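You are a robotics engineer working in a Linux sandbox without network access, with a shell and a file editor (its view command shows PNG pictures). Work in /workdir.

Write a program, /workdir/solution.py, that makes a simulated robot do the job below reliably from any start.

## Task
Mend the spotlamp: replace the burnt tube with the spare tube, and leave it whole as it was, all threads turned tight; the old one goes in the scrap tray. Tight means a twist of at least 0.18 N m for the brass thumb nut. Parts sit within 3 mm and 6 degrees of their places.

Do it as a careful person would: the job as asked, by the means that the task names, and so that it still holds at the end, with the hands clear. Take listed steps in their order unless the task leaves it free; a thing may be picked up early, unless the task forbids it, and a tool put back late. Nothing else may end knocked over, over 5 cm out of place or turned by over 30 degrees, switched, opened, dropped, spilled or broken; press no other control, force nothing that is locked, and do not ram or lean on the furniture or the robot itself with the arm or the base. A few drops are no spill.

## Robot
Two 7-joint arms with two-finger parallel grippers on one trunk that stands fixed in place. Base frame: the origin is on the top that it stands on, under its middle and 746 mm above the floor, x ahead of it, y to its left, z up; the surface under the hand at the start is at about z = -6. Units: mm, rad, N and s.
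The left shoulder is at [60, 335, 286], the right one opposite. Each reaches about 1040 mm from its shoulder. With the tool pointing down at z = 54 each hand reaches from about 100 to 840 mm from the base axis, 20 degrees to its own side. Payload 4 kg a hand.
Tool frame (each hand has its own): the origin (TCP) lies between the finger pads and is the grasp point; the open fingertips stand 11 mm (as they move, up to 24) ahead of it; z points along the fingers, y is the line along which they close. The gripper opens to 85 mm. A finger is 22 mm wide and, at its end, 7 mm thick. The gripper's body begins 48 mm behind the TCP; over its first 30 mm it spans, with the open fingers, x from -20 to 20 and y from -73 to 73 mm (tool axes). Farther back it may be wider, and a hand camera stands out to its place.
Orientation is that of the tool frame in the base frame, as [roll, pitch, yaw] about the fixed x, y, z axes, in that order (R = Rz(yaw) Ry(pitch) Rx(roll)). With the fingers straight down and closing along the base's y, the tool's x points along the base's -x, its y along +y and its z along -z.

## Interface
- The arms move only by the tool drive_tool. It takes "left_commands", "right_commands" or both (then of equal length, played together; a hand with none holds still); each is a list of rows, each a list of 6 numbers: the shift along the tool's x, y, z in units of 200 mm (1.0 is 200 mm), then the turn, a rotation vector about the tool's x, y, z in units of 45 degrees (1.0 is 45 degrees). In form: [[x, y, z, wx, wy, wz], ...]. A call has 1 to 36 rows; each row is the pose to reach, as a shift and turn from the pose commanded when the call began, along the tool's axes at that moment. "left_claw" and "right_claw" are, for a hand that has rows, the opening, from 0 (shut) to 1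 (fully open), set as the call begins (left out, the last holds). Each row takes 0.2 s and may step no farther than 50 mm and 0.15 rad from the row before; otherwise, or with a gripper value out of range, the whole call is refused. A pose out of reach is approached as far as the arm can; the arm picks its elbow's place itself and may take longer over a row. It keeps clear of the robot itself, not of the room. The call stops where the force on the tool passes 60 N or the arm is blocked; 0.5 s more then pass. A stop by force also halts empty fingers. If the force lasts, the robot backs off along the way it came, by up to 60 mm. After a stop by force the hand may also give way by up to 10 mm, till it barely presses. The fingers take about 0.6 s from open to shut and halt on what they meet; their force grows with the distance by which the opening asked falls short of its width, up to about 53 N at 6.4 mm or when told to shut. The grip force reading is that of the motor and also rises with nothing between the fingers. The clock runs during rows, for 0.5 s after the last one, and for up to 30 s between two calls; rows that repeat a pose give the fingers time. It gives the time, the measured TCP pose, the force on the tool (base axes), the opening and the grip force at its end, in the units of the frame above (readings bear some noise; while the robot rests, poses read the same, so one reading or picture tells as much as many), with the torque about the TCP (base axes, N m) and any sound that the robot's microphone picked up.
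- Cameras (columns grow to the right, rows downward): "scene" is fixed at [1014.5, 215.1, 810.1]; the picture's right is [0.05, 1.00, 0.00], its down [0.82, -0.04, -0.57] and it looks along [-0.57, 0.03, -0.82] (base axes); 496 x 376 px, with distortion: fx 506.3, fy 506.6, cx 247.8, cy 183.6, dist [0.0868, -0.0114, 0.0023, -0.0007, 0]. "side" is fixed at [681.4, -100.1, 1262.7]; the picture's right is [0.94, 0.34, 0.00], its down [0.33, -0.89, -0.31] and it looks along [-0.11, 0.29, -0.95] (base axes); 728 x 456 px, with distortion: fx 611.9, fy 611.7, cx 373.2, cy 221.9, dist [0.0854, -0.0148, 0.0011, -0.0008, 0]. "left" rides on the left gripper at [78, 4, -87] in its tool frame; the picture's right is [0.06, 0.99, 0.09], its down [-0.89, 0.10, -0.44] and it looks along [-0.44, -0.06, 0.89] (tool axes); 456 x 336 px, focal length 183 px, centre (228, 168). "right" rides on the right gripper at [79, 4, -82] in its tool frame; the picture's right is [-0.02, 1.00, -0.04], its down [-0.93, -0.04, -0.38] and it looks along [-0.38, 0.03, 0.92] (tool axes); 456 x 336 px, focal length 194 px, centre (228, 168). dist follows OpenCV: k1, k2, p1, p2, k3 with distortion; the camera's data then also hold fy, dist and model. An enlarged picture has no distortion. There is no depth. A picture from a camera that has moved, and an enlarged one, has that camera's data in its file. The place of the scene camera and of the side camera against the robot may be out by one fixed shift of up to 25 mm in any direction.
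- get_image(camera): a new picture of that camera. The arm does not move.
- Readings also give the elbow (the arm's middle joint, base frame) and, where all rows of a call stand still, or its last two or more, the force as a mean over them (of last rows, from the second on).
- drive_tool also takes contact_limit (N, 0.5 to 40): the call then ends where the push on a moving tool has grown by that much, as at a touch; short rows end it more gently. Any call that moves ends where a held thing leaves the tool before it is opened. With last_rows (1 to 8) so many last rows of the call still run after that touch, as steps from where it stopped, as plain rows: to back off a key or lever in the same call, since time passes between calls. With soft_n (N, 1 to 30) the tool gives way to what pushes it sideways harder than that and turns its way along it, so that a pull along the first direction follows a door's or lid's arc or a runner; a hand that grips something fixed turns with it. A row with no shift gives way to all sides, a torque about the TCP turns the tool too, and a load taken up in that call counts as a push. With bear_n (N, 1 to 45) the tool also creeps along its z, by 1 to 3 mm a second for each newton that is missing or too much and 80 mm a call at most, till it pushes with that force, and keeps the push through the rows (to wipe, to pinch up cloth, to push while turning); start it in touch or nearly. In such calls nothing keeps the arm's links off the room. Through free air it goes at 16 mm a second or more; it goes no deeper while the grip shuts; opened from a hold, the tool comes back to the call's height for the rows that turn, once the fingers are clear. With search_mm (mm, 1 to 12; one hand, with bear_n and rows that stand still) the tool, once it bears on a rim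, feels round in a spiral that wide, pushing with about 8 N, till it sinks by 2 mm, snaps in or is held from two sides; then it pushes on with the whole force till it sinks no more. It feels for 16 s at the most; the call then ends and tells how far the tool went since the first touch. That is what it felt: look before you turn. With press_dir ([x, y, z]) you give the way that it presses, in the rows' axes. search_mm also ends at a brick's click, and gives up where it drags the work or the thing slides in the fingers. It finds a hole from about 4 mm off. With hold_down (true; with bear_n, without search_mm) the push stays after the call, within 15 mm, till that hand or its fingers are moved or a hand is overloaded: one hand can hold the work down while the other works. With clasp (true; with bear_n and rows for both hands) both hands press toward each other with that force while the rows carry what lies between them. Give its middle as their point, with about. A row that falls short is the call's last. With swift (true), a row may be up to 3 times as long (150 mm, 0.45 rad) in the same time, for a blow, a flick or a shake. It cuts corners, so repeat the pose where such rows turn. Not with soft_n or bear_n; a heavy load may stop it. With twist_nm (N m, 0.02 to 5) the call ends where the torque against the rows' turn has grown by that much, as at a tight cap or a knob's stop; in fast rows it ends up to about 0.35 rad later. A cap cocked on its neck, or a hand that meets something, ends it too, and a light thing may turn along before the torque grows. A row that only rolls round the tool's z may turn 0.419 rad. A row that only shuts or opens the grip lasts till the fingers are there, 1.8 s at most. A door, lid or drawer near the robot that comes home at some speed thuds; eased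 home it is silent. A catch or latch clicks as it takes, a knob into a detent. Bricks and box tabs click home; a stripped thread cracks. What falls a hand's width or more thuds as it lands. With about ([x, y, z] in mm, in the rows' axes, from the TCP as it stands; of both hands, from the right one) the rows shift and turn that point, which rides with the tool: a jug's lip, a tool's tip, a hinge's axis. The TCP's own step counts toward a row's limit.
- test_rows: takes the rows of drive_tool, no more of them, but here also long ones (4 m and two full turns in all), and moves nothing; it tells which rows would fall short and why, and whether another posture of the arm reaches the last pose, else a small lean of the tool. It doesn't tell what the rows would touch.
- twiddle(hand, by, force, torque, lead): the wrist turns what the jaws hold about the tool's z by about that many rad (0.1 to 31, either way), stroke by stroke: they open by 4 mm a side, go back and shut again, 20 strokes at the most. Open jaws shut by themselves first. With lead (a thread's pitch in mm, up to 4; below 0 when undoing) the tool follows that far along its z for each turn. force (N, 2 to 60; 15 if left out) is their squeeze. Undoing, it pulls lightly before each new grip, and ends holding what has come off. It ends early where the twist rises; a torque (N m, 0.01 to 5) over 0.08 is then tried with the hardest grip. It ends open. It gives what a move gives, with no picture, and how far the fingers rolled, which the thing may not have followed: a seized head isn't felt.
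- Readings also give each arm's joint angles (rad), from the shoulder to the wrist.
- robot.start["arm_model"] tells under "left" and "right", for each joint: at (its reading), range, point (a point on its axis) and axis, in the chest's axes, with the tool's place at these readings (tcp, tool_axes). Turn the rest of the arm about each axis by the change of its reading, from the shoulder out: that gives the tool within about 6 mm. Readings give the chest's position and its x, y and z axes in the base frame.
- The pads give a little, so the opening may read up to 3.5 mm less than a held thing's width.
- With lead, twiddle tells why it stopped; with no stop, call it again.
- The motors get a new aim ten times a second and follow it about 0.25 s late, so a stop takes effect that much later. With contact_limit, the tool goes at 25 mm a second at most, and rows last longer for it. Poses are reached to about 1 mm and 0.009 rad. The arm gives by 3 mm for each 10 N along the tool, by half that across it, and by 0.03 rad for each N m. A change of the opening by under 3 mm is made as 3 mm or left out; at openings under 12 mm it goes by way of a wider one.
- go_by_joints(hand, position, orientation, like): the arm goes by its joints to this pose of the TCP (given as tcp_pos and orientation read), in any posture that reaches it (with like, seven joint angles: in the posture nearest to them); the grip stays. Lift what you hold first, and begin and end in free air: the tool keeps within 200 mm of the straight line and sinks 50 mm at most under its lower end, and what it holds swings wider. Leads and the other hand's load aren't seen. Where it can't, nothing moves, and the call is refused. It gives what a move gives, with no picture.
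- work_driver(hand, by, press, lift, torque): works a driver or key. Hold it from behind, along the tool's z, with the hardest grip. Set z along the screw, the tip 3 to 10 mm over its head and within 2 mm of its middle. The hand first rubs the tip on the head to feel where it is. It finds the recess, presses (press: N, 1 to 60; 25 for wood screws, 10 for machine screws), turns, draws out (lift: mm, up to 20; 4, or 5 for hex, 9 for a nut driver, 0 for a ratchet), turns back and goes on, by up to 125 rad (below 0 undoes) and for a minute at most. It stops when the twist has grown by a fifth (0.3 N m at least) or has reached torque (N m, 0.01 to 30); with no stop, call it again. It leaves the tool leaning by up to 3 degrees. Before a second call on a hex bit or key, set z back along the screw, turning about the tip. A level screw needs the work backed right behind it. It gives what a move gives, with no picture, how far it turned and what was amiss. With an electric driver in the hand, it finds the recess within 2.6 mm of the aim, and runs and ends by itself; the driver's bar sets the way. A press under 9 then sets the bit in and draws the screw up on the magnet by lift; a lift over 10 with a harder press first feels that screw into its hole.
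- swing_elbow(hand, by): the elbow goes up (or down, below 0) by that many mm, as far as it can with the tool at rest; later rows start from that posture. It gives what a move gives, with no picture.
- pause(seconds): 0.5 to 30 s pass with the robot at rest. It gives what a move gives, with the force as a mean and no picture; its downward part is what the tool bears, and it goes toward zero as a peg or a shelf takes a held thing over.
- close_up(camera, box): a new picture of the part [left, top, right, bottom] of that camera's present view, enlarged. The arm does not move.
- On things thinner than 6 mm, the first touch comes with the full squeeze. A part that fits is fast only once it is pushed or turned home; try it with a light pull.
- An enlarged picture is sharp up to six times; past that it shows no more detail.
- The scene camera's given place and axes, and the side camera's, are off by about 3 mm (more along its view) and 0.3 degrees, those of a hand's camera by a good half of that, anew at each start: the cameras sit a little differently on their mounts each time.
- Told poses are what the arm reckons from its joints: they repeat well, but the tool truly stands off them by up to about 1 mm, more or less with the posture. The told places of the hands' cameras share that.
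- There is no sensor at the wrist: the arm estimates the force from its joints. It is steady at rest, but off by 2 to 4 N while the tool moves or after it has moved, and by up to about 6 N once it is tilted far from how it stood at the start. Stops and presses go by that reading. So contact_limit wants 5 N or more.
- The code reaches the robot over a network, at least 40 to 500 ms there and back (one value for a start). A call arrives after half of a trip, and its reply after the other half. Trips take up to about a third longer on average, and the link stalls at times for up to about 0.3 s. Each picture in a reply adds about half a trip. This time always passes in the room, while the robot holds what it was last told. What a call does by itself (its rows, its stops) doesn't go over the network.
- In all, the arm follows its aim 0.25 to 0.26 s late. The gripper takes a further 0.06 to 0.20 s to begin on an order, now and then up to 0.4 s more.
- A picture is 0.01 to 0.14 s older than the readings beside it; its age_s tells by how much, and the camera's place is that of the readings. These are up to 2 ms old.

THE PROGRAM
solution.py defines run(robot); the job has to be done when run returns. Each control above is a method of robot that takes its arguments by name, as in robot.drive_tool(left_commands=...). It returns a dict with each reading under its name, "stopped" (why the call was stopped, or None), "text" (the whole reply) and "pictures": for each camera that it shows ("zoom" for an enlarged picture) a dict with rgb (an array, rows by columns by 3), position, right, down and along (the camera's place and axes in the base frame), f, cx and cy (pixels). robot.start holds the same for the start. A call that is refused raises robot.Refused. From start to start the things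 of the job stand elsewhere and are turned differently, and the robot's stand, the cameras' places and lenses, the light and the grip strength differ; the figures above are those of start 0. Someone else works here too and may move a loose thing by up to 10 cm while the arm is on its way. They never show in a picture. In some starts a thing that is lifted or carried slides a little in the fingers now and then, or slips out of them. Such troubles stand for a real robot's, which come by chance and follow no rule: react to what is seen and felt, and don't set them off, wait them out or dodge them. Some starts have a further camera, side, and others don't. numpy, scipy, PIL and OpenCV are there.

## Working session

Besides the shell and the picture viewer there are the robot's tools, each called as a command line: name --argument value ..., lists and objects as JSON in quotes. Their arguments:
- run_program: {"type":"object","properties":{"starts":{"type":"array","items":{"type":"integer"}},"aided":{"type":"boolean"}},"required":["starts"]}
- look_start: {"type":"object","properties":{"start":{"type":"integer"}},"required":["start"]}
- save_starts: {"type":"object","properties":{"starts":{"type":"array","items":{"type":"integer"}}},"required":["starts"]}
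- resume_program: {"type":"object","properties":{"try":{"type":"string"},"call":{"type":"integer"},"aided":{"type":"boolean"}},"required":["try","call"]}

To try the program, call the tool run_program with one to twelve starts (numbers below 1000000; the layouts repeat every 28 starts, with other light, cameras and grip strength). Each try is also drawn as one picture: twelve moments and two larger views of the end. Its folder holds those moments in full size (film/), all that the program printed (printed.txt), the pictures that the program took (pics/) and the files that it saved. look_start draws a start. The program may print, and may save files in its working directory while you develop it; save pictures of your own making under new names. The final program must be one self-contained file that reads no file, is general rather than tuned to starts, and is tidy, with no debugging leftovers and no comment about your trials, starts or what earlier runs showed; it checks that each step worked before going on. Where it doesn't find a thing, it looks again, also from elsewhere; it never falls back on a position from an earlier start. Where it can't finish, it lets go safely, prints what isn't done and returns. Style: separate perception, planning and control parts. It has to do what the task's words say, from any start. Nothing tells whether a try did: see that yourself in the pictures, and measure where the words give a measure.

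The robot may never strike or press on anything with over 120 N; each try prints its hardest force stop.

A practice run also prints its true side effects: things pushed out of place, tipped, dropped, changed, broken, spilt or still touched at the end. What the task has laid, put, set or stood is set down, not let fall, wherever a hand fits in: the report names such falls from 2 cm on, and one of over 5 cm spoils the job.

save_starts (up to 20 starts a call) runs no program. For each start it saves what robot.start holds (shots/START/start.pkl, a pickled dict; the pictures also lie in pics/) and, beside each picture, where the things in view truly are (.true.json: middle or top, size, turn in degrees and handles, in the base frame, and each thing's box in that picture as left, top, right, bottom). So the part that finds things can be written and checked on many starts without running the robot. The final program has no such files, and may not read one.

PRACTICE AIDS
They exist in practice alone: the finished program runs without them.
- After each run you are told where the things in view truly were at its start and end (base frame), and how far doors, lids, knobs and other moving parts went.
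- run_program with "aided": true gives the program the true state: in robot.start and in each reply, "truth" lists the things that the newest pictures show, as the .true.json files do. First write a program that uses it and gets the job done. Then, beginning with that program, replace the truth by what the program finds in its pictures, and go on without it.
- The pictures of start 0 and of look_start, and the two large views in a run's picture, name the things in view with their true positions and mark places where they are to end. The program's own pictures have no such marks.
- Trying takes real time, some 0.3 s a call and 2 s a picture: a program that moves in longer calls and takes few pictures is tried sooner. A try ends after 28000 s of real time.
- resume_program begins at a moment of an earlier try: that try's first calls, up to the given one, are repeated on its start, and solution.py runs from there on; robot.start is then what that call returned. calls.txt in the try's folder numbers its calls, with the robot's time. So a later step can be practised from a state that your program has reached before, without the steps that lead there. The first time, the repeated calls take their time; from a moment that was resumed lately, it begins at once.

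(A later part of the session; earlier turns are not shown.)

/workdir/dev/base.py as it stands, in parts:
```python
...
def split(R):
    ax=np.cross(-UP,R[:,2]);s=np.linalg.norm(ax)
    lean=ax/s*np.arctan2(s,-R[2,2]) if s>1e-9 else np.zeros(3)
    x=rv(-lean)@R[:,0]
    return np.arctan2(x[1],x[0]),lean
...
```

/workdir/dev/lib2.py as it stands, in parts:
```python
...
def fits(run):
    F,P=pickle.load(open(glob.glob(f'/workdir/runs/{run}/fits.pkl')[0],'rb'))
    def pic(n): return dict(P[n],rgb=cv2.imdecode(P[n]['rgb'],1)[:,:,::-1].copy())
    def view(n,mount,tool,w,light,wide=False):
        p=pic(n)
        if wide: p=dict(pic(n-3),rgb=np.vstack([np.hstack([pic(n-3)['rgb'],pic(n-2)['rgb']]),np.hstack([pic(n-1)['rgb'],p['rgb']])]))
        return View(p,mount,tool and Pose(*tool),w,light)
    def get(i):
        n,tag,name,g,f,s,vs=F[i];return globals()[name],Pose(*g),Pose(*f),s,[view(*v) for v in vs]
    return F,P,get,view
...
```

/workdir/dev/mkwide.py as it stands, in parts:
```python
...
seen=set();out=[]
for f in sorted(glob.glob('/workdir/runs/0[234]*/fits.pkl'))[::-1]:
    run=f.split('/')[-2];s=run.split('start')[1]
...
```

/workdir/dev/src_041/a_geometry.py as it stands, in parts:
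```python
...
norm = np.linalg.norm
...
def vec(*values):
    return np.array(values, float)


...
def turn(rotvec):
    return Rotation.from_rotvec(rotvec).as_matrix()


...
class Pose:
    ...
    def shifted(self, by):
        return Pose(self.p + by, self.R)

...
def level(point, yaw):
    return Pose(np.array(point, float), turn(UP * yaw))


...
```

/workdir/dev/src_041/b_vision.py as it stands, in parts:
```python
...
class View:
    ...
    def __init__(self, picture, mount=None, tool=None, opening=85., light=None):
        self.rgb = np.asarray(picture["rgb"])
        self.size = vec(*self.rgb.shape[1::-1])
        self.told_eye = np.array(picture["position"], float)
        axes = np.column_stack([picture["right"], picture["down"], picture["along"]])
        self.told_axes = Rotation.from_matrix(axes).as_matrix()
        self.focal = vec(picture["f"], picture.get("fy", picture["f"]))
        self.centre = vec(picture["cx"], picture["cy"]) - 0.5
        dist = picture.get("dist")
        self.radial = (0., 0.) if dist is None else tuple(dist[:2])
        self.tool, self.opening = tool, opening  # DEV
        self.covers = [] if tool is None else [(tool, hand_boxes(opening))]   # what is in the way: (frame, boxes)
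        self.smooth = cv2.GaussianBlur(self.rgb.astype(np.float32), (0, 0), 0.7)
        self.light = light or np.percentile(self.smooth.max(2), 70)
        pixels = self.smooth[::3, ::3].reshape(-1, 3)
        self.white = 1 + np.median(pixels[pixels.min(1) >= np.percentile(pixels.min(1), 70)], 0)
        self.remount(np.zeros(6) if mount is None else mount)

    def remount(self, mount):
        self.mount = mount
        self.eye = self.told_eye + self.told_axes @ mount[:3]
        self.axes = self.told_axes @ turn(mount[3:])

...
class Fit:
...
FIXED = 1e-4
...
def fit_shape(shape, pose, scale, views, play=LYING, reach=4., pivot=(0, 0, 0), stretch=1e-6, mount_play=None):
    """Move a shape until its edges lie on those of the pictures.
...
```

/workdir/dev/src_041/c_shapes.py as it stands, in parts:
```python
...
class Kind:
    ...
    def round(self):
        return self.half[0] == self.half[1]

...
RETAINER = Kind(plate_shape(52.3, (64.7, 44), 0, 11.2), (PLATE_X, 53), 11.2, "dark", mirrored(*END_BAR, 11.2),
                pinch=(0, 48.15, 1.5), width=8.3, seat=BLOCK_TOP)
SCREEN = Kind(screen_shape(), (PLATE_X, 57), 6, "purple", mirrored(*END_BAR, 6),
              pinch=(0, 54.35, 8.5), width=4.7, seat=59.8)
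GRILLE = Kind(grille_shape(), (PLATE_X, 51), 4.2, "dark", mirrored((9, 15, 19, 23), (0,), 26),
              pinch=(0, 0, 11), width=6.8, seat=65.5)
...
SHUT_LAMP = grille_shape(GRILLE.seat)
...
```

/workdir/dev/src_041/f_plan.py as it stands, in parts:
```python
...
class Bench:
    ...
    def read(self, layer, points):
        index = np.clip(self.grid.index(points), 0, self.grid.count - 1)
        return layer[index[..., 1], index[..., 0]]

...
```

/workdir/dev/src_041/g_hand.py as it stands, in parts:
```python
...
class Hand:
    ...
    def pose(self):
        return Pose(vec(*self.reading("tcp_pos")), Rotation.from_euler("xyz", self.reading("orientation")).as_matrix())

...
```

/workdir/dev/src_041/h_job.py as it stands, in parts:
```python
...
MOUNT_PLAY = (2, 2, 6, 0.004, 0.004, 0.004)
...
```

```bash
cd /workdir && awk '/== step 2/{f=1} f' runs/042_start119/log.txt | cut -c1-230 | head -45; grep -n "lamp SHUT\|short" runs/042_start119/log.txt | cut -c1-200
```

```text
== step 2 undo_nut ['near thumb nut'] call 123
124 drive l 20 {'left_c': 1.0} t 408.0 [533.1, 56.0, 152.9] h54.7 [-0.1  0.2] F [0.6, 0.3, -1.2] Tz 0.06 w 85.3 g 0.1 j -1.33 j1 0.1 e607  
  * #26 recognise GRILLE [531.45  46.44  58.57] yaw 54.8 tilt 1.0 d [0.32 1.66 1.35] sup 0.93 col 0.89 ('TRUE', [530.0, 46.0, 76.0], 54.0, 0, 61.0)
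127 drive l 15 {'left_c': 1.0} t 412.4 [427.0, 25.5, 144.9] h-40.9 [0.3 0.3] F [1.1, -0.3, -0.1] Tz 0.07 w 85.3 g 0.0 j -0.08 j1 -0.1 e639  
  * #27 recognise NUT [477.75 -24.69  61.74] yaw 54.8 tilt 0.0 d [1.82 2.86 0.12] sup 0.99 col 0.95 ('TRUE', [476.0, -28.0, 76.0], -147.0, 0, 68.0)
129 drive l 6 {'left_c': 0.45} t 414.7 [477.6, -25.2, 120.5] h-40.9 [-0.1 -0.3] F [-0.7, 0.4, 0.3] Tz 0.13 w 37.7 g 0.1 j -0.087 j1 -0.1 e597  
  * #28 recognise NUT [476.88 -24.39  61.88] yaw 54.8 tilt 0.0 d [-0.25  0.88  0.14] sup 0.93 col 0.95 ('TRUE', [476.0, -28.0, 76.0], -147.0, 0, 68.0)
131 drive l 9 {'contac': 6.5} t 417.8 [478.0, -25.0, 91.7] h-40.9 [-0.  -0.4] F [-0.1, 1.6, 2.0] Tz 0.09 w 37.7 g 0.3 j -0.094 j1 -0.1 e585 STOP stopped in row 9 (left hand): touch 
132 drive l 3 {'contac': 6.5} t 419.1 [477.9, -25.3, 91.6] h-40.8 [-0.  -0.5] F [-0.9, 2.4, 5.9] Tz 0.09 w 38.0 g 1.3 j -0.098 j1 -0.1 e585  
  * short 3.362 [ 0.15 -0.61]
133 drive l 2  t 420.2 [478.0, -25.2, 91.6] h-40.9 [-0.2 -0.4] F [-0.3, 1.8, 6.1] Tz 0.08 w 38.0 g 0.6 j -0.093 j1 -0.1 e585  
134 drive l 2  t 421.3 [477.9, -25.2, 91.6] h-40.9 [-0.  -0.1] F [1.0, 0.3, 6.6] Tz 0.07 w 38.0 g 0.6 j -0.093 j1 -0.1 e585  
135 drive l 3  t 422.6 [477.9, -25.2, 91.6] h-40.9 [-0.  -0.2] F [1.1, 0.4, 6.5] Tz 0.07 w 38.0 g 0.6 j -0.093 j1 -0.1 e585  
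136 twidd l 0 {'by': -16.0, 'force': 50.0, 'torque': 0.04, 'lead': -1.0} t 435.3 [476.0, -26.6, 93.4] h-21.6 [-0.  0.] F [1.3, 0.0, -0.4] Tz 0.06 w 36.5 g 0.1 j -0.374 j1 -0.0 e587 STOP the twist at the wrist rose to the torque as
  * #29 watch GRILLE [528.13  48.79  57.  ] yaw 54.8 tilt 0.8 d [ 0.01  4.06 -0.22] sup 0.75 col 0.41 ('TRUE', [530.0, 46.0, 76.0], 54.0, 0, 61.0) REL 159
138 drive l 3  t 437.6 [475.8, -25.9, 93.3] h-21.6 [-0.  0.] F [1.5, 0.0, -0.2] Tz 0.05 w 36.5 g 0.1 j -0.372 j1 -0.0 e587  
139 twidd l 0 {'by': -16.0, 'force': 50.0, 'torque': 0.04, 'lead': -1.0} t 509.2 [479.8, -27.9, 99.8] h157.9 [-0.4 -0.3] F [0.3, 0.9, -0.8] Tz -0.02 w 36.5 g 0.1 j -2.976 j1 0.4 e554  ['fingers rolled: -12.566']
140 drive l 8  t 511.5 [480.1, -28.3, 96.4] h113.6 [-0.2 -0.2] F [0.5, 0.5, 0.5] Tz 0.02 w 36.5 g 0.2 j -2.314 j1 0.3 e568  
141 twidd l 0 {'by': -16.0, 'force': 50.0, 'torque': 0.04, 'lead': -1.0} t 574.7 [479.1, -27.5, 101.0] h153.6 [-0.8 -0.2] F [0.0, 0.9, -0.2] Tz -0.01 w 38.0 g 0.2 j -2.93 j1 0.4 e562  ['fingers rolled: -10.123']
142 drive l 8  t 577.0 [479.7, -27.8, 95.6] h111.7 [ 0.1 -0. ] F [1.3, -0.4, -0.7] Tz 0.21 w 38.0 g 0.1 j -2.314 j1 0.3 e571  
143 twidd l 0 {'by': -16.0, 'force': 50.0, 'torque': 0.04, 'lead': -1.0} t 599.4 [478.6, -26.9, 102.3] h151.6 [-0.3 -0.2] F [0.4, -0.4, -1.3] Tz 0.01 w 25.2 g 33.0 j -2.913 j1 0.4 e563 STOP it has come off its thread and is still 
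144 drive l 2 {'contac': 10} t 600.4 [478.9, -27.0, 110.1] h151.6 [-0.4 -0.3] F [1.1, 0.7, -1.5] Tz -0.09 w 25.2 g 32.5 j -2.918 j1 0.4 e567  
  * #30 recognise GRILLE [533.33  44.11  57.93] yaw 54.7 tilt 1.3 d [-1.2  -2.26  0.71] sup 0.89 col 0.88 ('TRUE', [530.0, 46.0, 76.0], 54.0, 0, 61.0)
147 drive l 28  t 609.5 [448.2, -126.5, 61.2] h0.4 [0. 0.] F [1.7, 0.7, -0.8] Tz 0.05 w 25.2 g 32.5 j -0.831 j1 0.0 e541  
  * #31 recognise NUT [ 446.03 -125.46   34.66] yaw 0.4 tilt 0.0 d [-2.17  1.04 -0.04] sup 0.95 col 0.95 ('TRUE', [444.0, -127.0, 44.0], 158.0, 0, 36.0)
  * held [-2.17 -1.04  0.04] [-0.  0.  0.]
149 drive l 4  t 611.3 [450.6, -127.2, 50.8] h-0.1 [-0.  0.] F [1.5, 0.6, -0.4] Tz 0.18 w 25.2 g 32.7 j -0.82 j1 0.0 e534  
150 drive l 21 {'contac': 6.5} t 614.4 [450.6, -127.3, 20.2] h-0.1 [-0.  0.] F [-0.2, 1.8, 1.8] Tz 0.19 w 25.2 g 32.6 j -0.819 j1 0.0 e519 STOP stopped in row 12 (left hand): touch 
151 drive l 13 {'contac': 6.5} t 616.2 [450.5, -127.3, 20.2] h-0.1 [-0.  0.] F [-0.5, 1.6, 1.7] Tz 0.19 w 25.2 g 32.8 j -0.819 j1 0.0 e519 STOP stopped in row 5 (left hand): touch 
  * short 5.110 [0.16 0.06]
152 drive l 3 {'left_c': 0.42} t 617.7 [450.5, -127.3, 20.1] h-0.1 [-0.  0.] F [-0.1, 1.4, 1.1] Tz 0.19 w 36.0 g 0.0 j -0.819 j1 0.0 e519  
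153 drive l 5  t 619.4 [450.3, -127.5, 50.2] h-0.1 [-0.  0.] F [1.6, 0.8, -2.0] Tz -0.02 w 36.0 g 0.1 j -0.82 j1 0.0 e534  
154 drive l 3 {'left_c': 0.49} t 621.0 [450.3, -127.4, 50.0] h-0.1 [-0.  0.] F [1.6, 0.8, -1.9] Tz 0.0 w 42.0 g 0.1 j -0.82 j1 0.0 e534  
155 drive l 10  t 623.8 [450.7, -127.2, 370.5] h-0.2 [-0.1  0. ] F [-0.2, 0.1, 0.6] Tz 0.13 w 42.0 g 0.1 j -0.841 j1 0.0 e576  
real 980 s cpu 24
22:  * #0 lamp SHUT_LAMP [532.17  45.68 -11.45] yaw 54.8 tilt 0.0 d [0. 0. 0.] sup 0.80 col 1.00 ('TRUE', [529.0, 46.0, 35.0], 54.0, 0, -7.0)
46:  * short 2.053 [ 0.35 -0.07]
99:  * short 4.058 [ 0.35 -0.04]
111:  * short 3.362 [ 0.15 -0.61]
131:  * short 5.110 [0.16 0.06]
```

```bash
cd /workdir && python3 - <<'E'
import glob,re,numpy as np
seen=set()
for f in sorted(glob.glob('runs/0[234]*/log.txt'))[::-1]:
    L=open(f).read().split('\n')
    s=f.split('/')[1]
    if int(s[:3])<28: continue
    for i,l in enumerate(L):
        m=re.search(r"lamp SHUT_LAMP \[(.*?)\].*sup (\S+).*TRUE', (\[.*?\]), \S+ \S+ (\S+)\)",l)
        if m:
            p=np.array(m[1].split(),float);t=eval(m[3])
            sh=[re.search(r'short (\S+)',x)[1] for x in L if '* short' in x][:4]
            if s[4:] not in seen: print(s,'d',(p-[t[0],t[1],float(m[4])]).round(1),m[2],L[i+1][3:45],*[x[:4] for x in sh])
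            seen.add(s[4:])
E
python3 dev/lib2.py 042_start119 0
```

```text
042_start119 d [ 3.2 -0.3 -4.4] 0.80  1.048 [-2.21  2.02  4.89  0.01  0.    0.  2.05 4.05 3.36 5.11
040_start105 d [ 0.4  0.5 -0.3] 0.93  1.036 [-0.37  2.48 -2.79  0.    0.    0.  -0.3 0.12 0.03 -0.4
040_start104 d [ 0.1  0.2 -0.9] 0.83  1.044 [-0.45  0.86 -0.25 -0.   -0.   -0. 
038_start83 d [ 0.  -0.  -1.4] 0.88  1.012 [-2.59  0.98  0.65 -0.   -0.    0.0 -0.6 1.31 0.04 0.06
038_start82 d [-1.2  0.3  2.2] 0.93  1.051 [-1.92  0.92 -0.09  0.    0.   -0.  -0.0 2.09 0.62 -0.0
038_start80 d [ 0.1 -0.2  0.8] 0.91  1.009 [-1.4   2.9   2.55  0.   -0.    0.  -0.1 0.19 -0.3 0.04
038_start79 d [-0.  -0.5  0.7] 0.88  0.997 [-0.52  3.22  1.13  0.   -0.    0.  0.41 -0.5 -0.1 -0.1
038_start76 d [-0.5  0.8 -0.6] 0.91  1.043 [-2.44  1.77 -2.06 -0.   -0.    0.0 -0.2 2.21 -0.0 1.41
038_start75 d [-0.5 -0.2 -0.5] 0.90  1.052 [-1.22  1.7   0.65 -0.   -0.   -0.0 0.13 -0.3 -0.3 0.23
038_start61 d [-0.3  0.8  0.6] 0.90  1.033 [-2.44  1.99 -1.73  0.   -0.   -0.  0.37 2.81 -0.4 3.40
038_start57 d [ 0.4 -0.2 -0.7] 0.89  0.998 [-0.98  1.45 -0.79 -0.    0.    0.0 -0.6 0.81 1.97 -0.0
037_start77 d [-0.2  0.1  0.7] 0.81  1.028 [-1.13  1.54 -1.56 -0.   -0.    0.0 -0.7 0.37 -0.4 0.58
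037_start74 d [-0.  -0.4 -0.2] 0.87  0.991 [-0.52  1.48  2.47  0.    0.   -0.  -0.5 1.67 -0.0 1.21
037_start70 d [ 0.3 -0.3  0. ] 0.87  1.066 [-0.07  2.3  -3.39  0.    0.   -0.  -0.1 -2.3 -0.0 -1.1
037_start69 d [-0.3  1.5 -1.8] 0.92  1.069 [ 0.27  1.91  1.44  0.   -0.    0.0 -0.4 0.90 -0.2 0.97
037_start3 d [0.1 0.4 0.1] 0.84  0.993 [-0.12  2.1   6.15 -0.   -0.    0.  0.30 1.00 -0.4 1.36
037_start22 d [ 0.2 -0.8  0.3] 0.89  0.997 [-0.93  1.77  1.25  0.    0.   -0.  -0.3 1.73 -0.4 0.71
036_start81 d [0.3 0.1 0.2] 0.91  1.051 [-0.94  3.72  0.56  0.    0.   -0.0 0.04 0.12 -0.3 0.44
036_start73 d [ 0.3 -0.7  0.1] 0.87  1.068 [-1.52 -1.21 -1.34 -0.   -0.    0.  -0.2 0.43 -0.2 -2.0
036_start71 d [ 0.  -0.4 -0.8] 0.89  1.019 [-1.41 -0.03 -0.48  0.   -0.   -0.  -0.5 -1.7 0.62 -0.3
036_start60 d [-0.1 -1.   0.5] 0.90  0.995 [-2.41 -0.45 -2.13  0.    0.   -0.  -0.1 3.14 -0.0 2.47
033_start72 d [-0.   0.2 -0.4] 0.94  1.006 [ 1.04 -0.58  0.37  0.   -0.   -0.  -0.5 -0.5 -0.1 -0.5
033_start68 d [ 0.3  0.4 -1.1] 0.91  1.066 [-0.01  1.01 -0.56 -0.    0.    0.  -0.2 -1.0 0.35 -1.5
033_start67 d [-0.6  0.3  0.5] 0.86  1.063 [-0.81  2.03 -1.97  0.   -0.01  0.  -0.6 -1.0 0.51 -1.1
033_start64 d [-0.6 -0.8  0.7] 0.88  1.061 [-1.15  0.69 -1.04 -0.    0.   -0.  0.31 0.73 -0.1 1.08
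033_start63 d [-0.4  0.  -0.4] 0.92  1.051 [-0.65  1.51  0.93 -0.    0.   -0.0 -0.0 -0.8 0.11 -2.2
033_start58 d [-0.4 -0.6  1.6] 0.86  0.998 [ 0.34  1.79 -1.8   0.   -0.    0.0 0.01 -0.7 -0.1 -0.5
```

View /workdir/view/a.png

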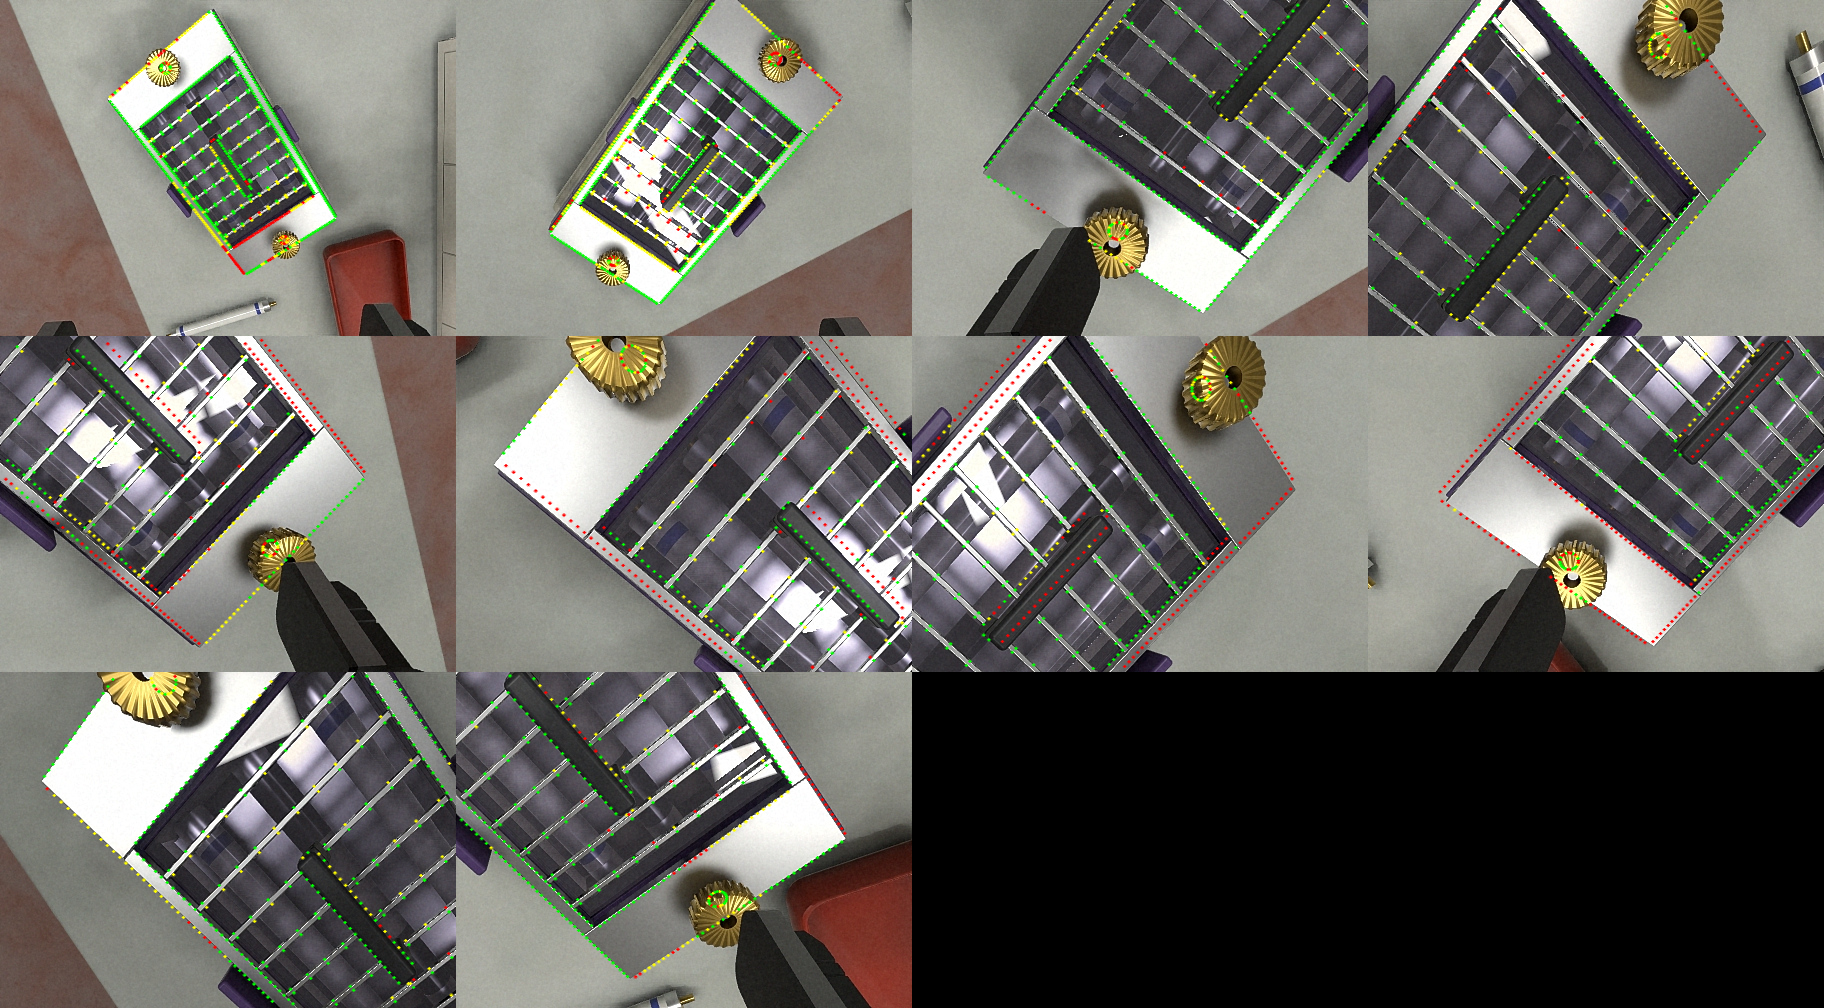

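```bash
cd /workdir && cat > dev/tcal.py <<'E'
exec(open('/workdir/dev/lib2.py').read())
import re
def cal(run):
    F,P,get,view=fits(run)
    i=next(i for i,f in enumerate(F) if f[1]=='lamp')
    _,g,f,s,V=get(i)
    m=re.search(r"lamp SHUT_LAMP \[(.*?)\].*sup (\S+).*TRUE', (\[.*?\]), \S+ \S+ (\S+)\)",open(f'/workdir/runs/{run}/log.txt').read())
    t=eval(m[3]);return f,s,V,vec(t[0],t[1],float(m[4]))
E
OMP_NUM_THREADS=1 python3 - <<'E'
exec(open('/workdir/dev/tcal.py').read())
f,s,V,t=cal('042_start119');m0=V[0].mount.copy()
rng=np.random.default_rng(0)
for k in range(14):
    t0=time.time()
    for v in V: v.remount(m0*(k%2))
    fit=Fit(f.shifted(rng.uniform(-1,1,3)*(3,3,5)*(k>1)),s)
    for reach in (7,3): fit=fit_shape(SHUT_LAMP,fit.pose,fit.scale,V,(15,15,15,FIXED,FIXED,.2),reach,stretch=.05,mount_play=MOUNT_PLAY)
    print(fit.pose.p-t,'%.3f %.3f %.3f'%(fit.scale,fit.support,fit.snugness),V[0].mount*(1,1,1,1e3,1e3,1e3),'%.1f'%(time.time()-t0))
print('tilt free')
for k in range(4):
    for v in V: v.remount(m0*(k%2))
    fit=Fit(f.shifted(rng.uniform(-1,1,3)*(3,3,5)*(k>1)),s)
    for reach in (7,3): fit=fit_shape(SHUT_LAMP,fit.pose,fit.scale,V,(15,15,15,.02,.02,.2),reach,stretch=.05,mount_play=MOUNT_PLAY)
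    print(fit.pose.p-t,'%.3f %.3f %.3f'%(fit.scale,fit.support,fit.snugness),V[0].mount*(1,1,1,1e3,1e3,1e3),np.degrees(fit.pose.tilt))
for v in V: v.remount(m0*0)
for W in ([V[0]],[V[1]],V[2:4],V[4:6],V[6:8],V[8:]):
    fit=fit_shape(SHUT_LAMP,f,1.047,W,(15,15,15,FIXED,FIXED,.2),7);fit=fit_shape(SHUT_LAMP,fit.pose,1.047,W,(15,15,15,FIXED,FIXED,.2),3);print(fit.pose.p-t,np.degrees(fit.pose.yaw),fit.support,W[0].eye)
E
sed -n 1,24p runs/042_start119/log.txt | cut -c1-200
```

```text
[ 3.16 -0.32 -4.46] 1.048 0.797 0.411 [-2.22  2.02  4.85 11.79  3.63  0.93] 0.5
[ 3.22 -0.32 -4.54] 1.048 0.798 0.415 [-2.19  2.03  5.06 11.81  4.26 -1.39] 0.5
[ 3.17 -0.32 -4.45] 1.048 0.797 0.412 [-2.22  2.02  4.91 11.77  3.8   0.32] 0.5
[ 3.25 -0.33 -4.6 ] 1.048 0.804 0.414 [-2.18  2.05  5.07 11.79  4.5  -2.42] 0.5
[ 3.25 -0.33 -4.59] 1.048 0.803 0.414 [-2.17  2.05  5.07 11.78  4.52 -2.55] 0.5
[ 3.18 -0.31 -4.47] 1.048 0.798 0.413 [-2.21  2.01  4.96 11.78  3.88  0.07] 0.5
[ 2.86 -0.31 -4.39] 1.050 0.777 0.366 [-2.1   2.02  3.96 11.84  0.57  9.78] 0.5
[ 3.13 -0.32 -4.43] 1.049 0.793 0.407 [-2.21  2.03  4.75 11.8   3.32  1.92] 0.5
[ 3.22 -0.32 -4.5 ] 1.048 0.799 0.415 [-2.19  2.03  5.05 11.79  4.25 -1.36] 0.5
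[ 3.26 -0.33 -4.61] 1.048 0.806 0.415 [-2.17  2.06  5.06 11.8   4.51 -2.49] 0.5
[ 3.25 -0.33 -4.6 ] 1.048 0.804 0.414 [-2.18  2.05  5.06 11.8   4.5  -2.4 ] 0.4
[ 3.25 -0.33 -4.59] 1.048 0.806 0.415 [-2.18  2.05  5.07 11.79  4.49 -2.38] 0.5
[ 3.17 -0.32 -4.44] 1.048 0.795 0.412 [-2.22  2.02  4.89 11.77  3.76  0.54] 0.5
[ 3.17 -0.32 -4.45] 1.048 0.798 0.412 [-2.22  2.02  4.87 11.78  3.73  0.6 ] 0.5
tilt free
[ 3.22  0.01 -4.79] 1.048 0.797 0.421 [-2.43  1.87  5.59 12.27  3.99  1.88] 0.2856763899110144
[ 3.25  0.   -4.85] 1.048 0.798 0.423 [-2.43  1.88  5.64 12.33  4.12  1.46] 0.2810904724172562
[ 3.22  0.02 -4.82] 1.048 0.798 0.421 [-2.44  1.86  5.62 12.3   4.01  2.01] 0.29310900531128725
[ 3.23  0.02 -4.81] 1.048 0.797 0.421 [-2.44  1.86  5.63 12.29  4.03  1.87] 0.28817036424855796
[2.82 0.31 0.52] 54.69735792940338 0.9236641221374046 [454.4  11.8 425.5]
[ 3.71 -0.25  1.54] 54.873976007729254 0.8861111111111111 [493.9 156.6 435.5]
[3.47 0.9  1.14] 54.681026740434234 0.9450867052023122 [496.7  43.9 245.1]
[2.83 0.62 0.38] 54.79086843952934 0.9668109668109668 [527.7  84.  245. ]
[ 0.41  0.13 -1.65] 54.790464880841434 0.9622377622377623 [570.3  48.5 244.6]
[ 1.    0.65 -0.9 ] 54.391158508569205 0.971342383107089 [488.7  33.7 243.5]
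== step 0 survey [] call 0
1 drive r 4  t 1.5 [498.5, -334.8, 370.2] h180.0 [ 0.1 -0.1] F [0.1, 1.0, 0.9] Tz -0.02 w 85.3 g 0.1 j 2.435 j1 2.3 e587  
2 go_by r 0 {'positi': [498.5, -334.8, 420.2], 'orient': [3.14, 0.002, -3.142], 'like': [0.00045610031044809326, 0.3, 0.0, 1.3, 0.0, 1.5, 3.1407307995235954]} t 8.9 [498.8, -334.8, 420.1] h-179.9 [ 0.
3 drive r 16  t 12.8 [288.8, -501.8, 416.3] h78.4 [-0.1  0. ] F [0.2, 1.0, 2.4] Tz 0.02 w 85.3 g 0.1 j 2.011 j1 -1.2 e706  
4 drive l 4  t 14.3 [520.7, 349.9, 370.4] h-179.8 [ 0.2 -0.3] F [0.4, -0.2, -0.3] Tz -0.04 w 85.3 g 0.1 j 2.717 j1 -0.6 e636  
5 drive l 10  t 17.0 [525.6, 34.5, 342.5] h-157.2 [-0.1 -0. ] F [-0.5, 1.5, 0.1] Tz -0.04 w 85.3 g 0.1 j 1.845 j1 -0.4 e599  
  * sight [537.2   46.68  -4.  ] [531.38  46.11  -4.  ] 1.041 0.925
8 drive l 3  t 19.9 [495.1, 54.2, 342.2] h-157.2 [-0.1 -0. ] F [0.6, -0.4, 0.3] Tz -0.08 w 85.3 g 0.0 j 1.801 j1 -0.5 e619  
10 drive l 10  t 22.9 [295.7, 5.9, 353.5] h-99.0 [0.1 0. ] F [0.5, 0.2, 0.7] Tz -0.08 w 85.3 g 0.2 j 0.553 j1 -0.6 e688  
12 drive l 3  t 24.5 [275.3, 34.4, 353.3] h-99.0 [0. 0.] F [1.3, 1.4, -0.7] Tz -0.06 w 85.3 g 0.1 j 0.613 j1 -0.7 e698  
14 drive l 12  t 27.9 [610.2, 5.9, 352.9] h-31.3 [-4.  -6.6] F [0.1, 0.2, -0.4] Tz 0.0 w 85.3 g 0.0 j -0.103 j1 -0.1 e583  
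16 drive l 3  t 29.5 [580.7, 24.2, 352.3] h-31.3 [-4.  -6.6] F [1.1, 0.3, 0.2] Tz -0.04 w 85.3 g 0.0 j -0.134 j1 -0.2 e616  
18 drive l 8  t 32.1 [310.5, 29.7, 352.9] h-7.4 [-0.2 -0.3] F [0.9, -0.2, -1.3] Tz -0.02 w 85.3 g 0.1 j -0.855 j1 -0.4 e697  
20 drive l 3  t 33.7 [288.2, 56.2, 352.3] h-7.5 [-0.2 -0.3] F [0.0, -0.9, 0.0] Tz -0.07 w 85.3 g 0.0 j -0.813 j1 -0.4 e703  
22 drive l 16  t 37.9 [524.1, 64.0, 352.2] h94.8 [0.2 0.1] F [-0.3, 1.0, -0.9] Tz -0.07 w 85.3 g 0.0 j -2.206 j1 -0.1 e643  
24 drive l 3  t 39.5 [493.8, 82.1, 352.7] h94.8 [0.  0.1] F [-0.2, 0.6, -1.2] Tz -0.07 w 85.3 g 0.1 j -2.204 j1 -0.1 e663  
27 drive l 3  t 42.0 [493.9, 82.2, 370.5] h94.7 [0.  0.1] F [-0.3, -0.4, -1.0] Tz -0.12 w 85.3 g 0.0 j -2.203 j1 -0.1 e662  
28 drive l 8  t 44.3 [517.8, -7.2, 148.2] h100.1 [14.8 -9. ] F [1.0, 2.1, -1.0] Tz 0.05 w 85.3 g 0.0 j -2.651 j1 0.2 e580  
31 drive l 17  t 49.0 [477.1, 58.8, 148.9] h13.6 [ -8.9 -14.9] F [-0.4, 0.0, 0.1] Tz 0.02 w 85.3 g 0.0 j -1.267 j1 -0.3 e656  
34 drive l 17  t 53.8 [544.3, 99.4, 148.7] h-76.5 [-14.6   9.5] F [-0.7, -0.4, -1.0] Tz -0.07 w 85.3 g 0.1 j 0.538 j1 -0.7 e514  
37 drive l 16  t 58.3 [562.3, 48.9, 161.0] h-163.4 [-0.1 -0.3] F [0.4, 1.2, -0.2] Tz -0.05 w 85.3 g 0.0 j 1.728 j1 -0.5 e490  
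  * #0 lamp SHUT_LAMP [532.17  45.68 -11.45] yaw 54.8 tilt 0.0 d [0. 0. 0.] sup 0.80 col 1.00 ('TRUE', [529.0, 46.0, 35.0], 54.0, 0, -7.0)
  * 1.048 [-2.21  2.02  4.89  0.01  0.    0.  ]
40 drive l 22 {'left_c': 1.0} t 65.1 [661.1, -26.4, 331.9] h-31.4 [ -8.3 -13.2] F [-0.9, 2.0, -0.4] Tz -0.04 w 85.3 g 0.1 j -0.208 j1 -0.2 e546  
```

```bash
cd /workdir && cat > dev/ttouch.py <<'E'
import glob,re,numpy as np
seen=set()
for f in sorted(glob.glob('/workdir/runs/0[345]*/log.txt'))[::-1]:
    L=open(f).read().split('\n');s=f.split('/')[-2]
    m=[re.search(r"lamp SHUT_LAMP \[(.*?)\].*sup (\S+).*TRUE', (\[.*?\]), \S+ \S+ (\S+)\)",l) for l in L];m=[x for x in m if x]
    if not m or s[4:] in seen: continue
    est=float(m[-1][1].split()[2]);tab=float(m[-1][4]);out=[];z=None;held=None;last=None
    for l in L:
        k=re.match(r'\d+ \w+ [lr] .* t [\d.]+ (\[.*?\]) h',l)
        if k: z=eval(k[1])[2]
        k=re.search(r"recognise (\w+) .*TRUE', .* (\S+)\)",l)
        if k: last=(k[1],z-float(k[2]))
        if '* held' in l: held=last
        k=re.search(r'\* short (\S+)',l)
        if k and held:
            if z<60 and held[0] in('NUT','GRILLE','SCREEN'): out.append('%s tcp%.1f foot%.1f sh%.1f'%(held[0][0],z-tab,z-held[1]-tab,float(k[1])))
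            held=None
    if out: seen.add(s[4:]);print(s,'%.1f'%(est-tab),' | '.join(out[:4]))
E
python3 dev/ttouch.py
```

```text
042_start119 -4.4 N tcp26.2 foot1.5 sh4.1 | N tcp27.2 foot2.0 sh5.1
040_start105 -0.3 N tcp26.2 foot-0.4 sh0.1 | N tcp25.6 foot0.6 sh-0.4 | G tcp40.1 foot-1.2 sh0.2
038_start83 -1.4 N tcp26.4 foot-0.3 sh1.3 | N tcp25.0 foot-0.4 sh0.1 | G tcp33.7 foot-0.5 sh1.0 | S tcp31.9 foot-1.0 sh-0.1
038_start82 2.2 N tcp30.9 foot-0.1 sh2.1 | N tcp24.2 foot0.2 sh-3.6 | G tcp37.9 foot-1.3 sh-0.2 | S tcp39.5 foot-1.3 sh0.0
038_start80 0.8 N tcp27.3 foot0.0 sh0.2 | N tcp27.3 foot0.2 sh0.2 | G tcp36.3 foot-0.6 sh0.5 | S tcp32.4 foot-0.6 sh-1.4
038_start79 0.7 N tcp26.5 foot0.2 sh-0.5 | N tcp26.9 foot0.1 sh-0.1 | G tcp36.3 foot-0.1 sh0.6 | S tcp33.4 foot-1.1 sh-0.0
038_start76 -0.6 N tcp28.2 foot-0.1 sh2.2 | N tcp27.4 foot-0.3 sh1.4 | G tcp35.3 foot-0.9 sh0.6 | S tcp32.7 foot-2.0 sh-0.5
038_start75 -0.5 N tcp25.5 foot-0.6 sh-0.4 | G tcp35.9 foot0.1 sh0.8 | S tcp33.0 foot-0.7 sh-1.1
038_start61 0.6 N tcp30.0 foot-0.2 sh2.8 | N tcp31.1 foot-0.1 sh3.4 | G tcp36.3 foot0.1 sh0.2 | S tcp33.1 foot-1.2 sh-0.9
038_start57 -0.7 N tcp27.8 foot0.2 sh2.0 | N tcp29.2 foot0.5 sh3.3 | G tcp35.5 foot-0.6 sh0.1 | S tcp31.8 foot-0.2 sh-0.3
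037_start77 0.7 N tcp27.5 foot0.2 sh0.4 | N tcp27.7 foot0.3 sh0.6 | G tcp35.9 foot-1.0 sh-0.2 | S tcp32.9 foot-1.7 sh-1.8
037_start74 -0.2 N tcp28.0 foot-0.7 sh1.7 | N tcp27.5 foot0.0 sh1.2 | G tcp35.8 foot0.4 sh1.8 | S tcp32.1 foot-0.7 sh-0.4
037_start70 0.0 N tcp23.6 foot-0.6 sh-2.4 | N tcp25.2 foot-0.1 sh-1.2 | G tcp36.5 foot-0.1 sh1.0 | S tcp33.4 foot-0.7 sh0.3
037_start69 -1.8 N tcp25.5 foot0.8 sh0.9 | N tcp25.6 foot-0.3 sh1.0 | G tcp35.1 foot-1.4 sh0.1 | S tcp31.9 foot-0.9 sh-0.6
037_start3 0.1 N tcp27.6 foot0.2 sh1.0 | N tcp28.0 foot-0.6 sh1.4 | G tcp35.9 foot-0.0 sh0.0 | S tcp31.6 foot-0.9 sh-0.8
037_start22 0.3 N tcp28.5 foot0.7 sh1.7 | N tcp27.4 foot0.8 sh0.7 | G tcp36.0 foot0.6 sh1.0 | S tcp33.1 foot-0.7 sh-0.5
036_start81 0.2 N tcp26.8 foot-0.1 sh0.1 | N tcp27.1 foot0.2 sh0.4 | G tcp36.0 foot-0.5 sh-0.1 | S tcp32.5 foot-2.1 sh-1.2
036_start73 0.1 N tcp27.0 foot-0.1 sh0.4 | N tcp24.3 foot-0.1 sh-2.1 | G tcp35.7 foot-0.8 sh0.7 | S tcp36.2 foot-0.0 sh-0.2
036_start71 -0.8 N tcp23.8 foot0.0 sh-1.7 | N tcp25.3 foot-0.4 sh-0.3 | G tcp34.1 foot-0.9 sh-0.4 | S tcp31.1 foot-0.7 sh-1.0
036_start60 0.5 N tcp30.2 foot0.8 sh3.1 | N tcp29.5 foot0.7 sh2.5 | G tcp36.7 foot0.8 sh1.1 | S tcp33.7 foot0.2 sh0.5
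033_start72 -0.4 N tcp25.4 foot-0.0 sh-0.5 | N tcp25.4 foot0.2 sh-0.5 | G tcp34.5 foot0.2 sh0.3 | S tcp31.9 foot-0.0 sh-0.3
033_start68 -1.1 N tcp24.2 foot28.2 sh-1.1 | N tcp23.7 foot-46.8 sh-1.5 | G tcp35.5 foot-0.7 sh0.5 | S tcp32.9 foot0.2 sh-0.0
033_start67 0.5 N tcp25.8 foot0.1 sh-1.1 | N tcp25.7 foot-0.3 sh-1.1 | G tcp36.7 foot-0.8 sh0.0 | S tcp32.4 foot-0.9 sh-0.6
033_start64 0.7 N tcp27.9 foot0.1 sh0.7 | N tcp28.3 foot0.3 sh1.1 | G tcp37.4 foot-0.9 sh0.8 | S tcp33.3 foot-0.5 sh-0.2
033_start63 -0.4 N tcp25.2 foot-1.0 sh-0.8 | N tcp23.5 foot-0.4 sh-2.3 | G tcp42.5 foot5.7 sh7.1 | G tcp42.6 foot-0.3 sh0.9
033_start58 1.6 N tcp27.2 foot0.5 sh-0.7 | N tcp27.4 foot0.1 sh-0.6 | G tcp36.8 foot-0.4 sh-0.1 | S tcp33.9 foot-0.1 sh-0.5
```

```bash
cd /workdir && cat > dev/tcal2.py <<'E'
exec(open('/workdir/dev/tcal.py').read())
from multiprocessing import Pool
cv2.setNumThreads(1)
def one(run):
    f,s,V,t=cal(run);m0=V[0].mount.copy();F=fits(run)[0];P=fits(run)[1];txt=open(f'/workdir/runs/{run}/log.txt').read()
    for v in V: v.remount(m0*0)
    m=re.findall(r'\* sight \[.*?\] \[(.*?)\] (\S+) (\S+)',txt);m=[x for x in m if float(x[2])>.55][0]
    g=level(np.array(m[0].split(),float),f.yaw);s0=float(m[1])
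    S=[]
    for W in ([V[0]],[V[1]],V[2:4],V[4:6],V[6:8],V[8:]):
        fit=max((fit_shape(SHUT_LAMP,g,s0,W,(15,15,15,.02,.02,.2),reach,(0,0,70)) for reach in (1.2,3,8)),key=lambda f:f.support+f.snugness)
        S.append((W[0].eye,W[0].axes,fit.pose.p,fit.pose.R,fit.support))
    later=[]
    for k in re.finditer(r"#(\d+) recognise (GRILLE|SCREEN|RETAINER) .*sup (\S+) .*TRUE', (\[.*?\]), \S+ (\S+), (\S+)\)",txt):
        n,tag,name,gg,ff,ss,vs=F[int(k[1])];c=eval(k[4])
        if float(k[3])<.8 or float(k[5])>0: continue
        p=P[vs[0][0]];A=Rotation.from_matrix(np.column_stack([p['right'],p['down'],p['along']])).as_matrix();e=np.array(p['position'],float);mt=vs[0][1]
        if norm(ff[0]-(c[0],c[1],float(k[6])))<9: later.append((e,A,(A@turn(mt[3:])).T@(ff[0]-e-A@mt[:3])/ss,vec(c[0],c[1],float(k[6]))))
    return run,s0,S,(f.p,s,m0),t,later
runs={}
for d in sorted(glob.glob('/workdir/runs/0[234]*/fits.pkl')):
    r=d.split('/')[-2];txt=open(d.replace('fits.pkl','log.txt')).read()
    if int(r[:3])>=20 and re.search(r"lamp SHUT_LAMP .*TRUE",txt) and len(txt)>runs.get(r[4:],(0,0))[0]: runs[r[4:]]=(len(txt),r)
def safe(r):
    try: return one(r)
    except Exception as e: print(r,repr(e)[:80])
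with Pool() as pool: R=[x for x in pool.map(safe,[r for _,r in runs.values()]) if x]
pickle.dump(R,open('/workdir/dev/cal.pkl','wb'))
for run,s0,S,old,t,later in R: print(run,'%.3f %.3f'%(s0,old[1]),np.array([x[4] for x in S]),np.array([np.degrees(Pose(x[2],x[3]).tilt) for x in S]).round(1),len(later))
E
OMP_NUM_THREADS=1 timeout 560 python3 dev/tcal2.py
```

```text
023_start1 0.992 0.998 [0.88 0.87 0.96 0.94 0.97 0.96] [0.6 0.7 0.3 0.3 0.1 0.3] 32
023_start10 1.002 0.997 [0.84 0.88 0.97 0.94 0.93 0.94] [0.5 0.2 0.2 0.2 0.1 0.2] 31
022_start19 1.041 1.053 [0.87 0.82 0.94 0.93 0.95 0.96] [0.4 0.2 0.5 0.2 0.5 0.2] 32
022_start20 1.022 1.048 [0.92 0.92 0.94 0.93 0.95 0.96] [0.2 0.5 0.2 0.2 0.2 0.2] 26
023_start26 1.051 1.054 [0.92 0.93 0.98 0.94 0.97 0.96] [0.4 0.5 0.2 0.2 0.2 0.5] 27
037_start3 1.012 0.993 [0.62 0.77 0.91 0.68 0.93 0.95] [0.7 0.7 0.1 1.1 0.2 0.2] 33
022_start6 1.019 1.015 [0.85 0.8  0.96 0.95 0.95 0.96] [0.4 0.3 0.2 0.2 0.4 0.1] 67
037_start22 0.992 0.997 [0.85 0.89 0.93 0.96 0.94 0.94] [0.6 0.4 0.2 0.2 0.2 0.5] 33
023_start24 0.989 1.007 [0.84 0.92 0.95 0.96 0.97 0.94] [0.5 0.5 0.4 0.2 0.1 0.4] 29
023_start27 1.003 1.008 [0.69 0.78 0.94 0.7  0.93 0.94] [1.2 0.5 0.3 1.9 0.1 0.4] 29
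023_start8 1.062 1.059 [0.8  0.82 0.96 0.94 0.96 0.95] [0.4 0.4 0.5 0.3 0.5 0.3] 13
033_start58 0.987 0.998 [0.77 0.78 0.92 0.96 0.94 0.96] [1.2 0.3 0.1 0.3 0.2 0.2] 31
033_start60 0.990 0.995 [0.83 0.88 0.95 0.96 0.95 0.97] [0.4 0.5 0.1 0.3 0.1 0.2] 31
038_start61 1.020 1.033 [0.86 0.87 0.97 0.75 0.94 0.95] [0.7 0.2 0.3 0.4 0.2 0.1] 32
033_start63 1.042 1.051 [0.84 0.88 0.96 0.93 0.94 0.95] [0.8 0.2 0.1 0.6 0.2 0.2] 25
033_start64 1.061 1.061 [0.72 0.84 0.94 0.95 0.94 0.94] [0.6 0.2 0.4 0.4 0.5 0.4] 31
033_start67 1.058 1.063 [0.73 0.75 0.93 0.94 0.92 0.94] [0.3 0.6 0.3 0.2 0.2 0.5] 31
033_start68 1.063 1.066 [0.9  0.89 0.93 0.95 0.93 0.94] [0.4 0.5 0.2 0.2 0.1 0.4] 22
036_start69 1.068 1.071 [0.91 0.86 0.96 0.93 0.94 0.96] [0.4 0.6 0.2 0.4 0.2 0.2] 29
037_start70 1.067 1.066 [0.78 0.86 0.94 0.94 0.94 0.93] [0.4 0.3 0.4 0.2 0.4 0.5] 30
033_start71 1.006 1.020 [0.82 0.79 0.96 0.96 0.94 0.96] [1.  0.7 0.2 0.6 0.3 0.4] 39
033_start72 1.000 1.006 [0.92 0.89 0.95 0.96 0.94 0.96] [0.4 0.5 0.1 0.3 0.1 0.3] 30
033_start73 1.055 1.067 [0.76 0.85 0.93 0.93 0.92 0.92] [0.5 0.5 0.1 0.1 0.4 0.1] 33
037_start74 0.985 0.991 [0.74 0.86 0.94 0.96 0.93 0.93] [0.9 0.7 0.2 0.  0.2 0.4] 32
037_start77 1.032 1.028 [0.69 0.81 0.92 0.92 0.93 0.95] [0.6 0.6 0.2 0.  0.3 0.1] 34
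036_start79 1.005 0.999 [0.7  0.83 0.92 0.94 0.95 0.9 ] [0.9 0.8 0.4 0.4 0.1 0.8] 31
036_start81 1.057 1.051 [0.89 0.91 0.94 0.94 0.94 0.94] [0.2 0.5 0.3 0.3 0.  0.4] 26
038_start57 0.988 0.998 [0.86 0.88 0.94 0.94 0.95 0.95] [0.3 0.8 0.3 0.2 0.2 0.1] 40
038_start75 1.052 1.052 [0.87 0.85 0.94 0.94 0.94 0.96] [0.4 0.1 0.3 0.2 0.1 0.1] 43
038_start76 1.023 1.043 [0.88 0.63 0.72 0.93 0.96 0.93] [0.2 0.9 1.  0.2 0.3 0.2] 32
038_start80 1.001 1.009 [0.8  0.56 0.94 0.55 0.95 0.94] [0.7 1.2 0.4 0.1 0.  0.5] 34
038_start82 1.055 1.051 [0.89 0.95 0.97 0.96 0.97 0.95] [0.4 0.5 0.2 0.2 0.3 0.4] 36
038_start83 1.002 1.012 [0.73 0.84 0.9  0.67 0.61 0.94] [0.5 0.8 0.3 2.1 0.5 0.2] 37
040_start104 1.028 1.044 [0.64 0.78 0.9  0.9  0.94 0.93] [0.7 0.8 0.3 0.2 0.3 0.3] 0
040_start105 1.031 1.036 [0.92 0.91 0.94 0.95 0.95 0.96] [0.4 0.2 0.3 0.2 0.4 0.4] 6
042_start119 1.041 1.048 [0.9  0.91 0.94 0.97 0.97 0.97] [0.3 0.8 0.7 0.3 0.5 0.4] 4
```

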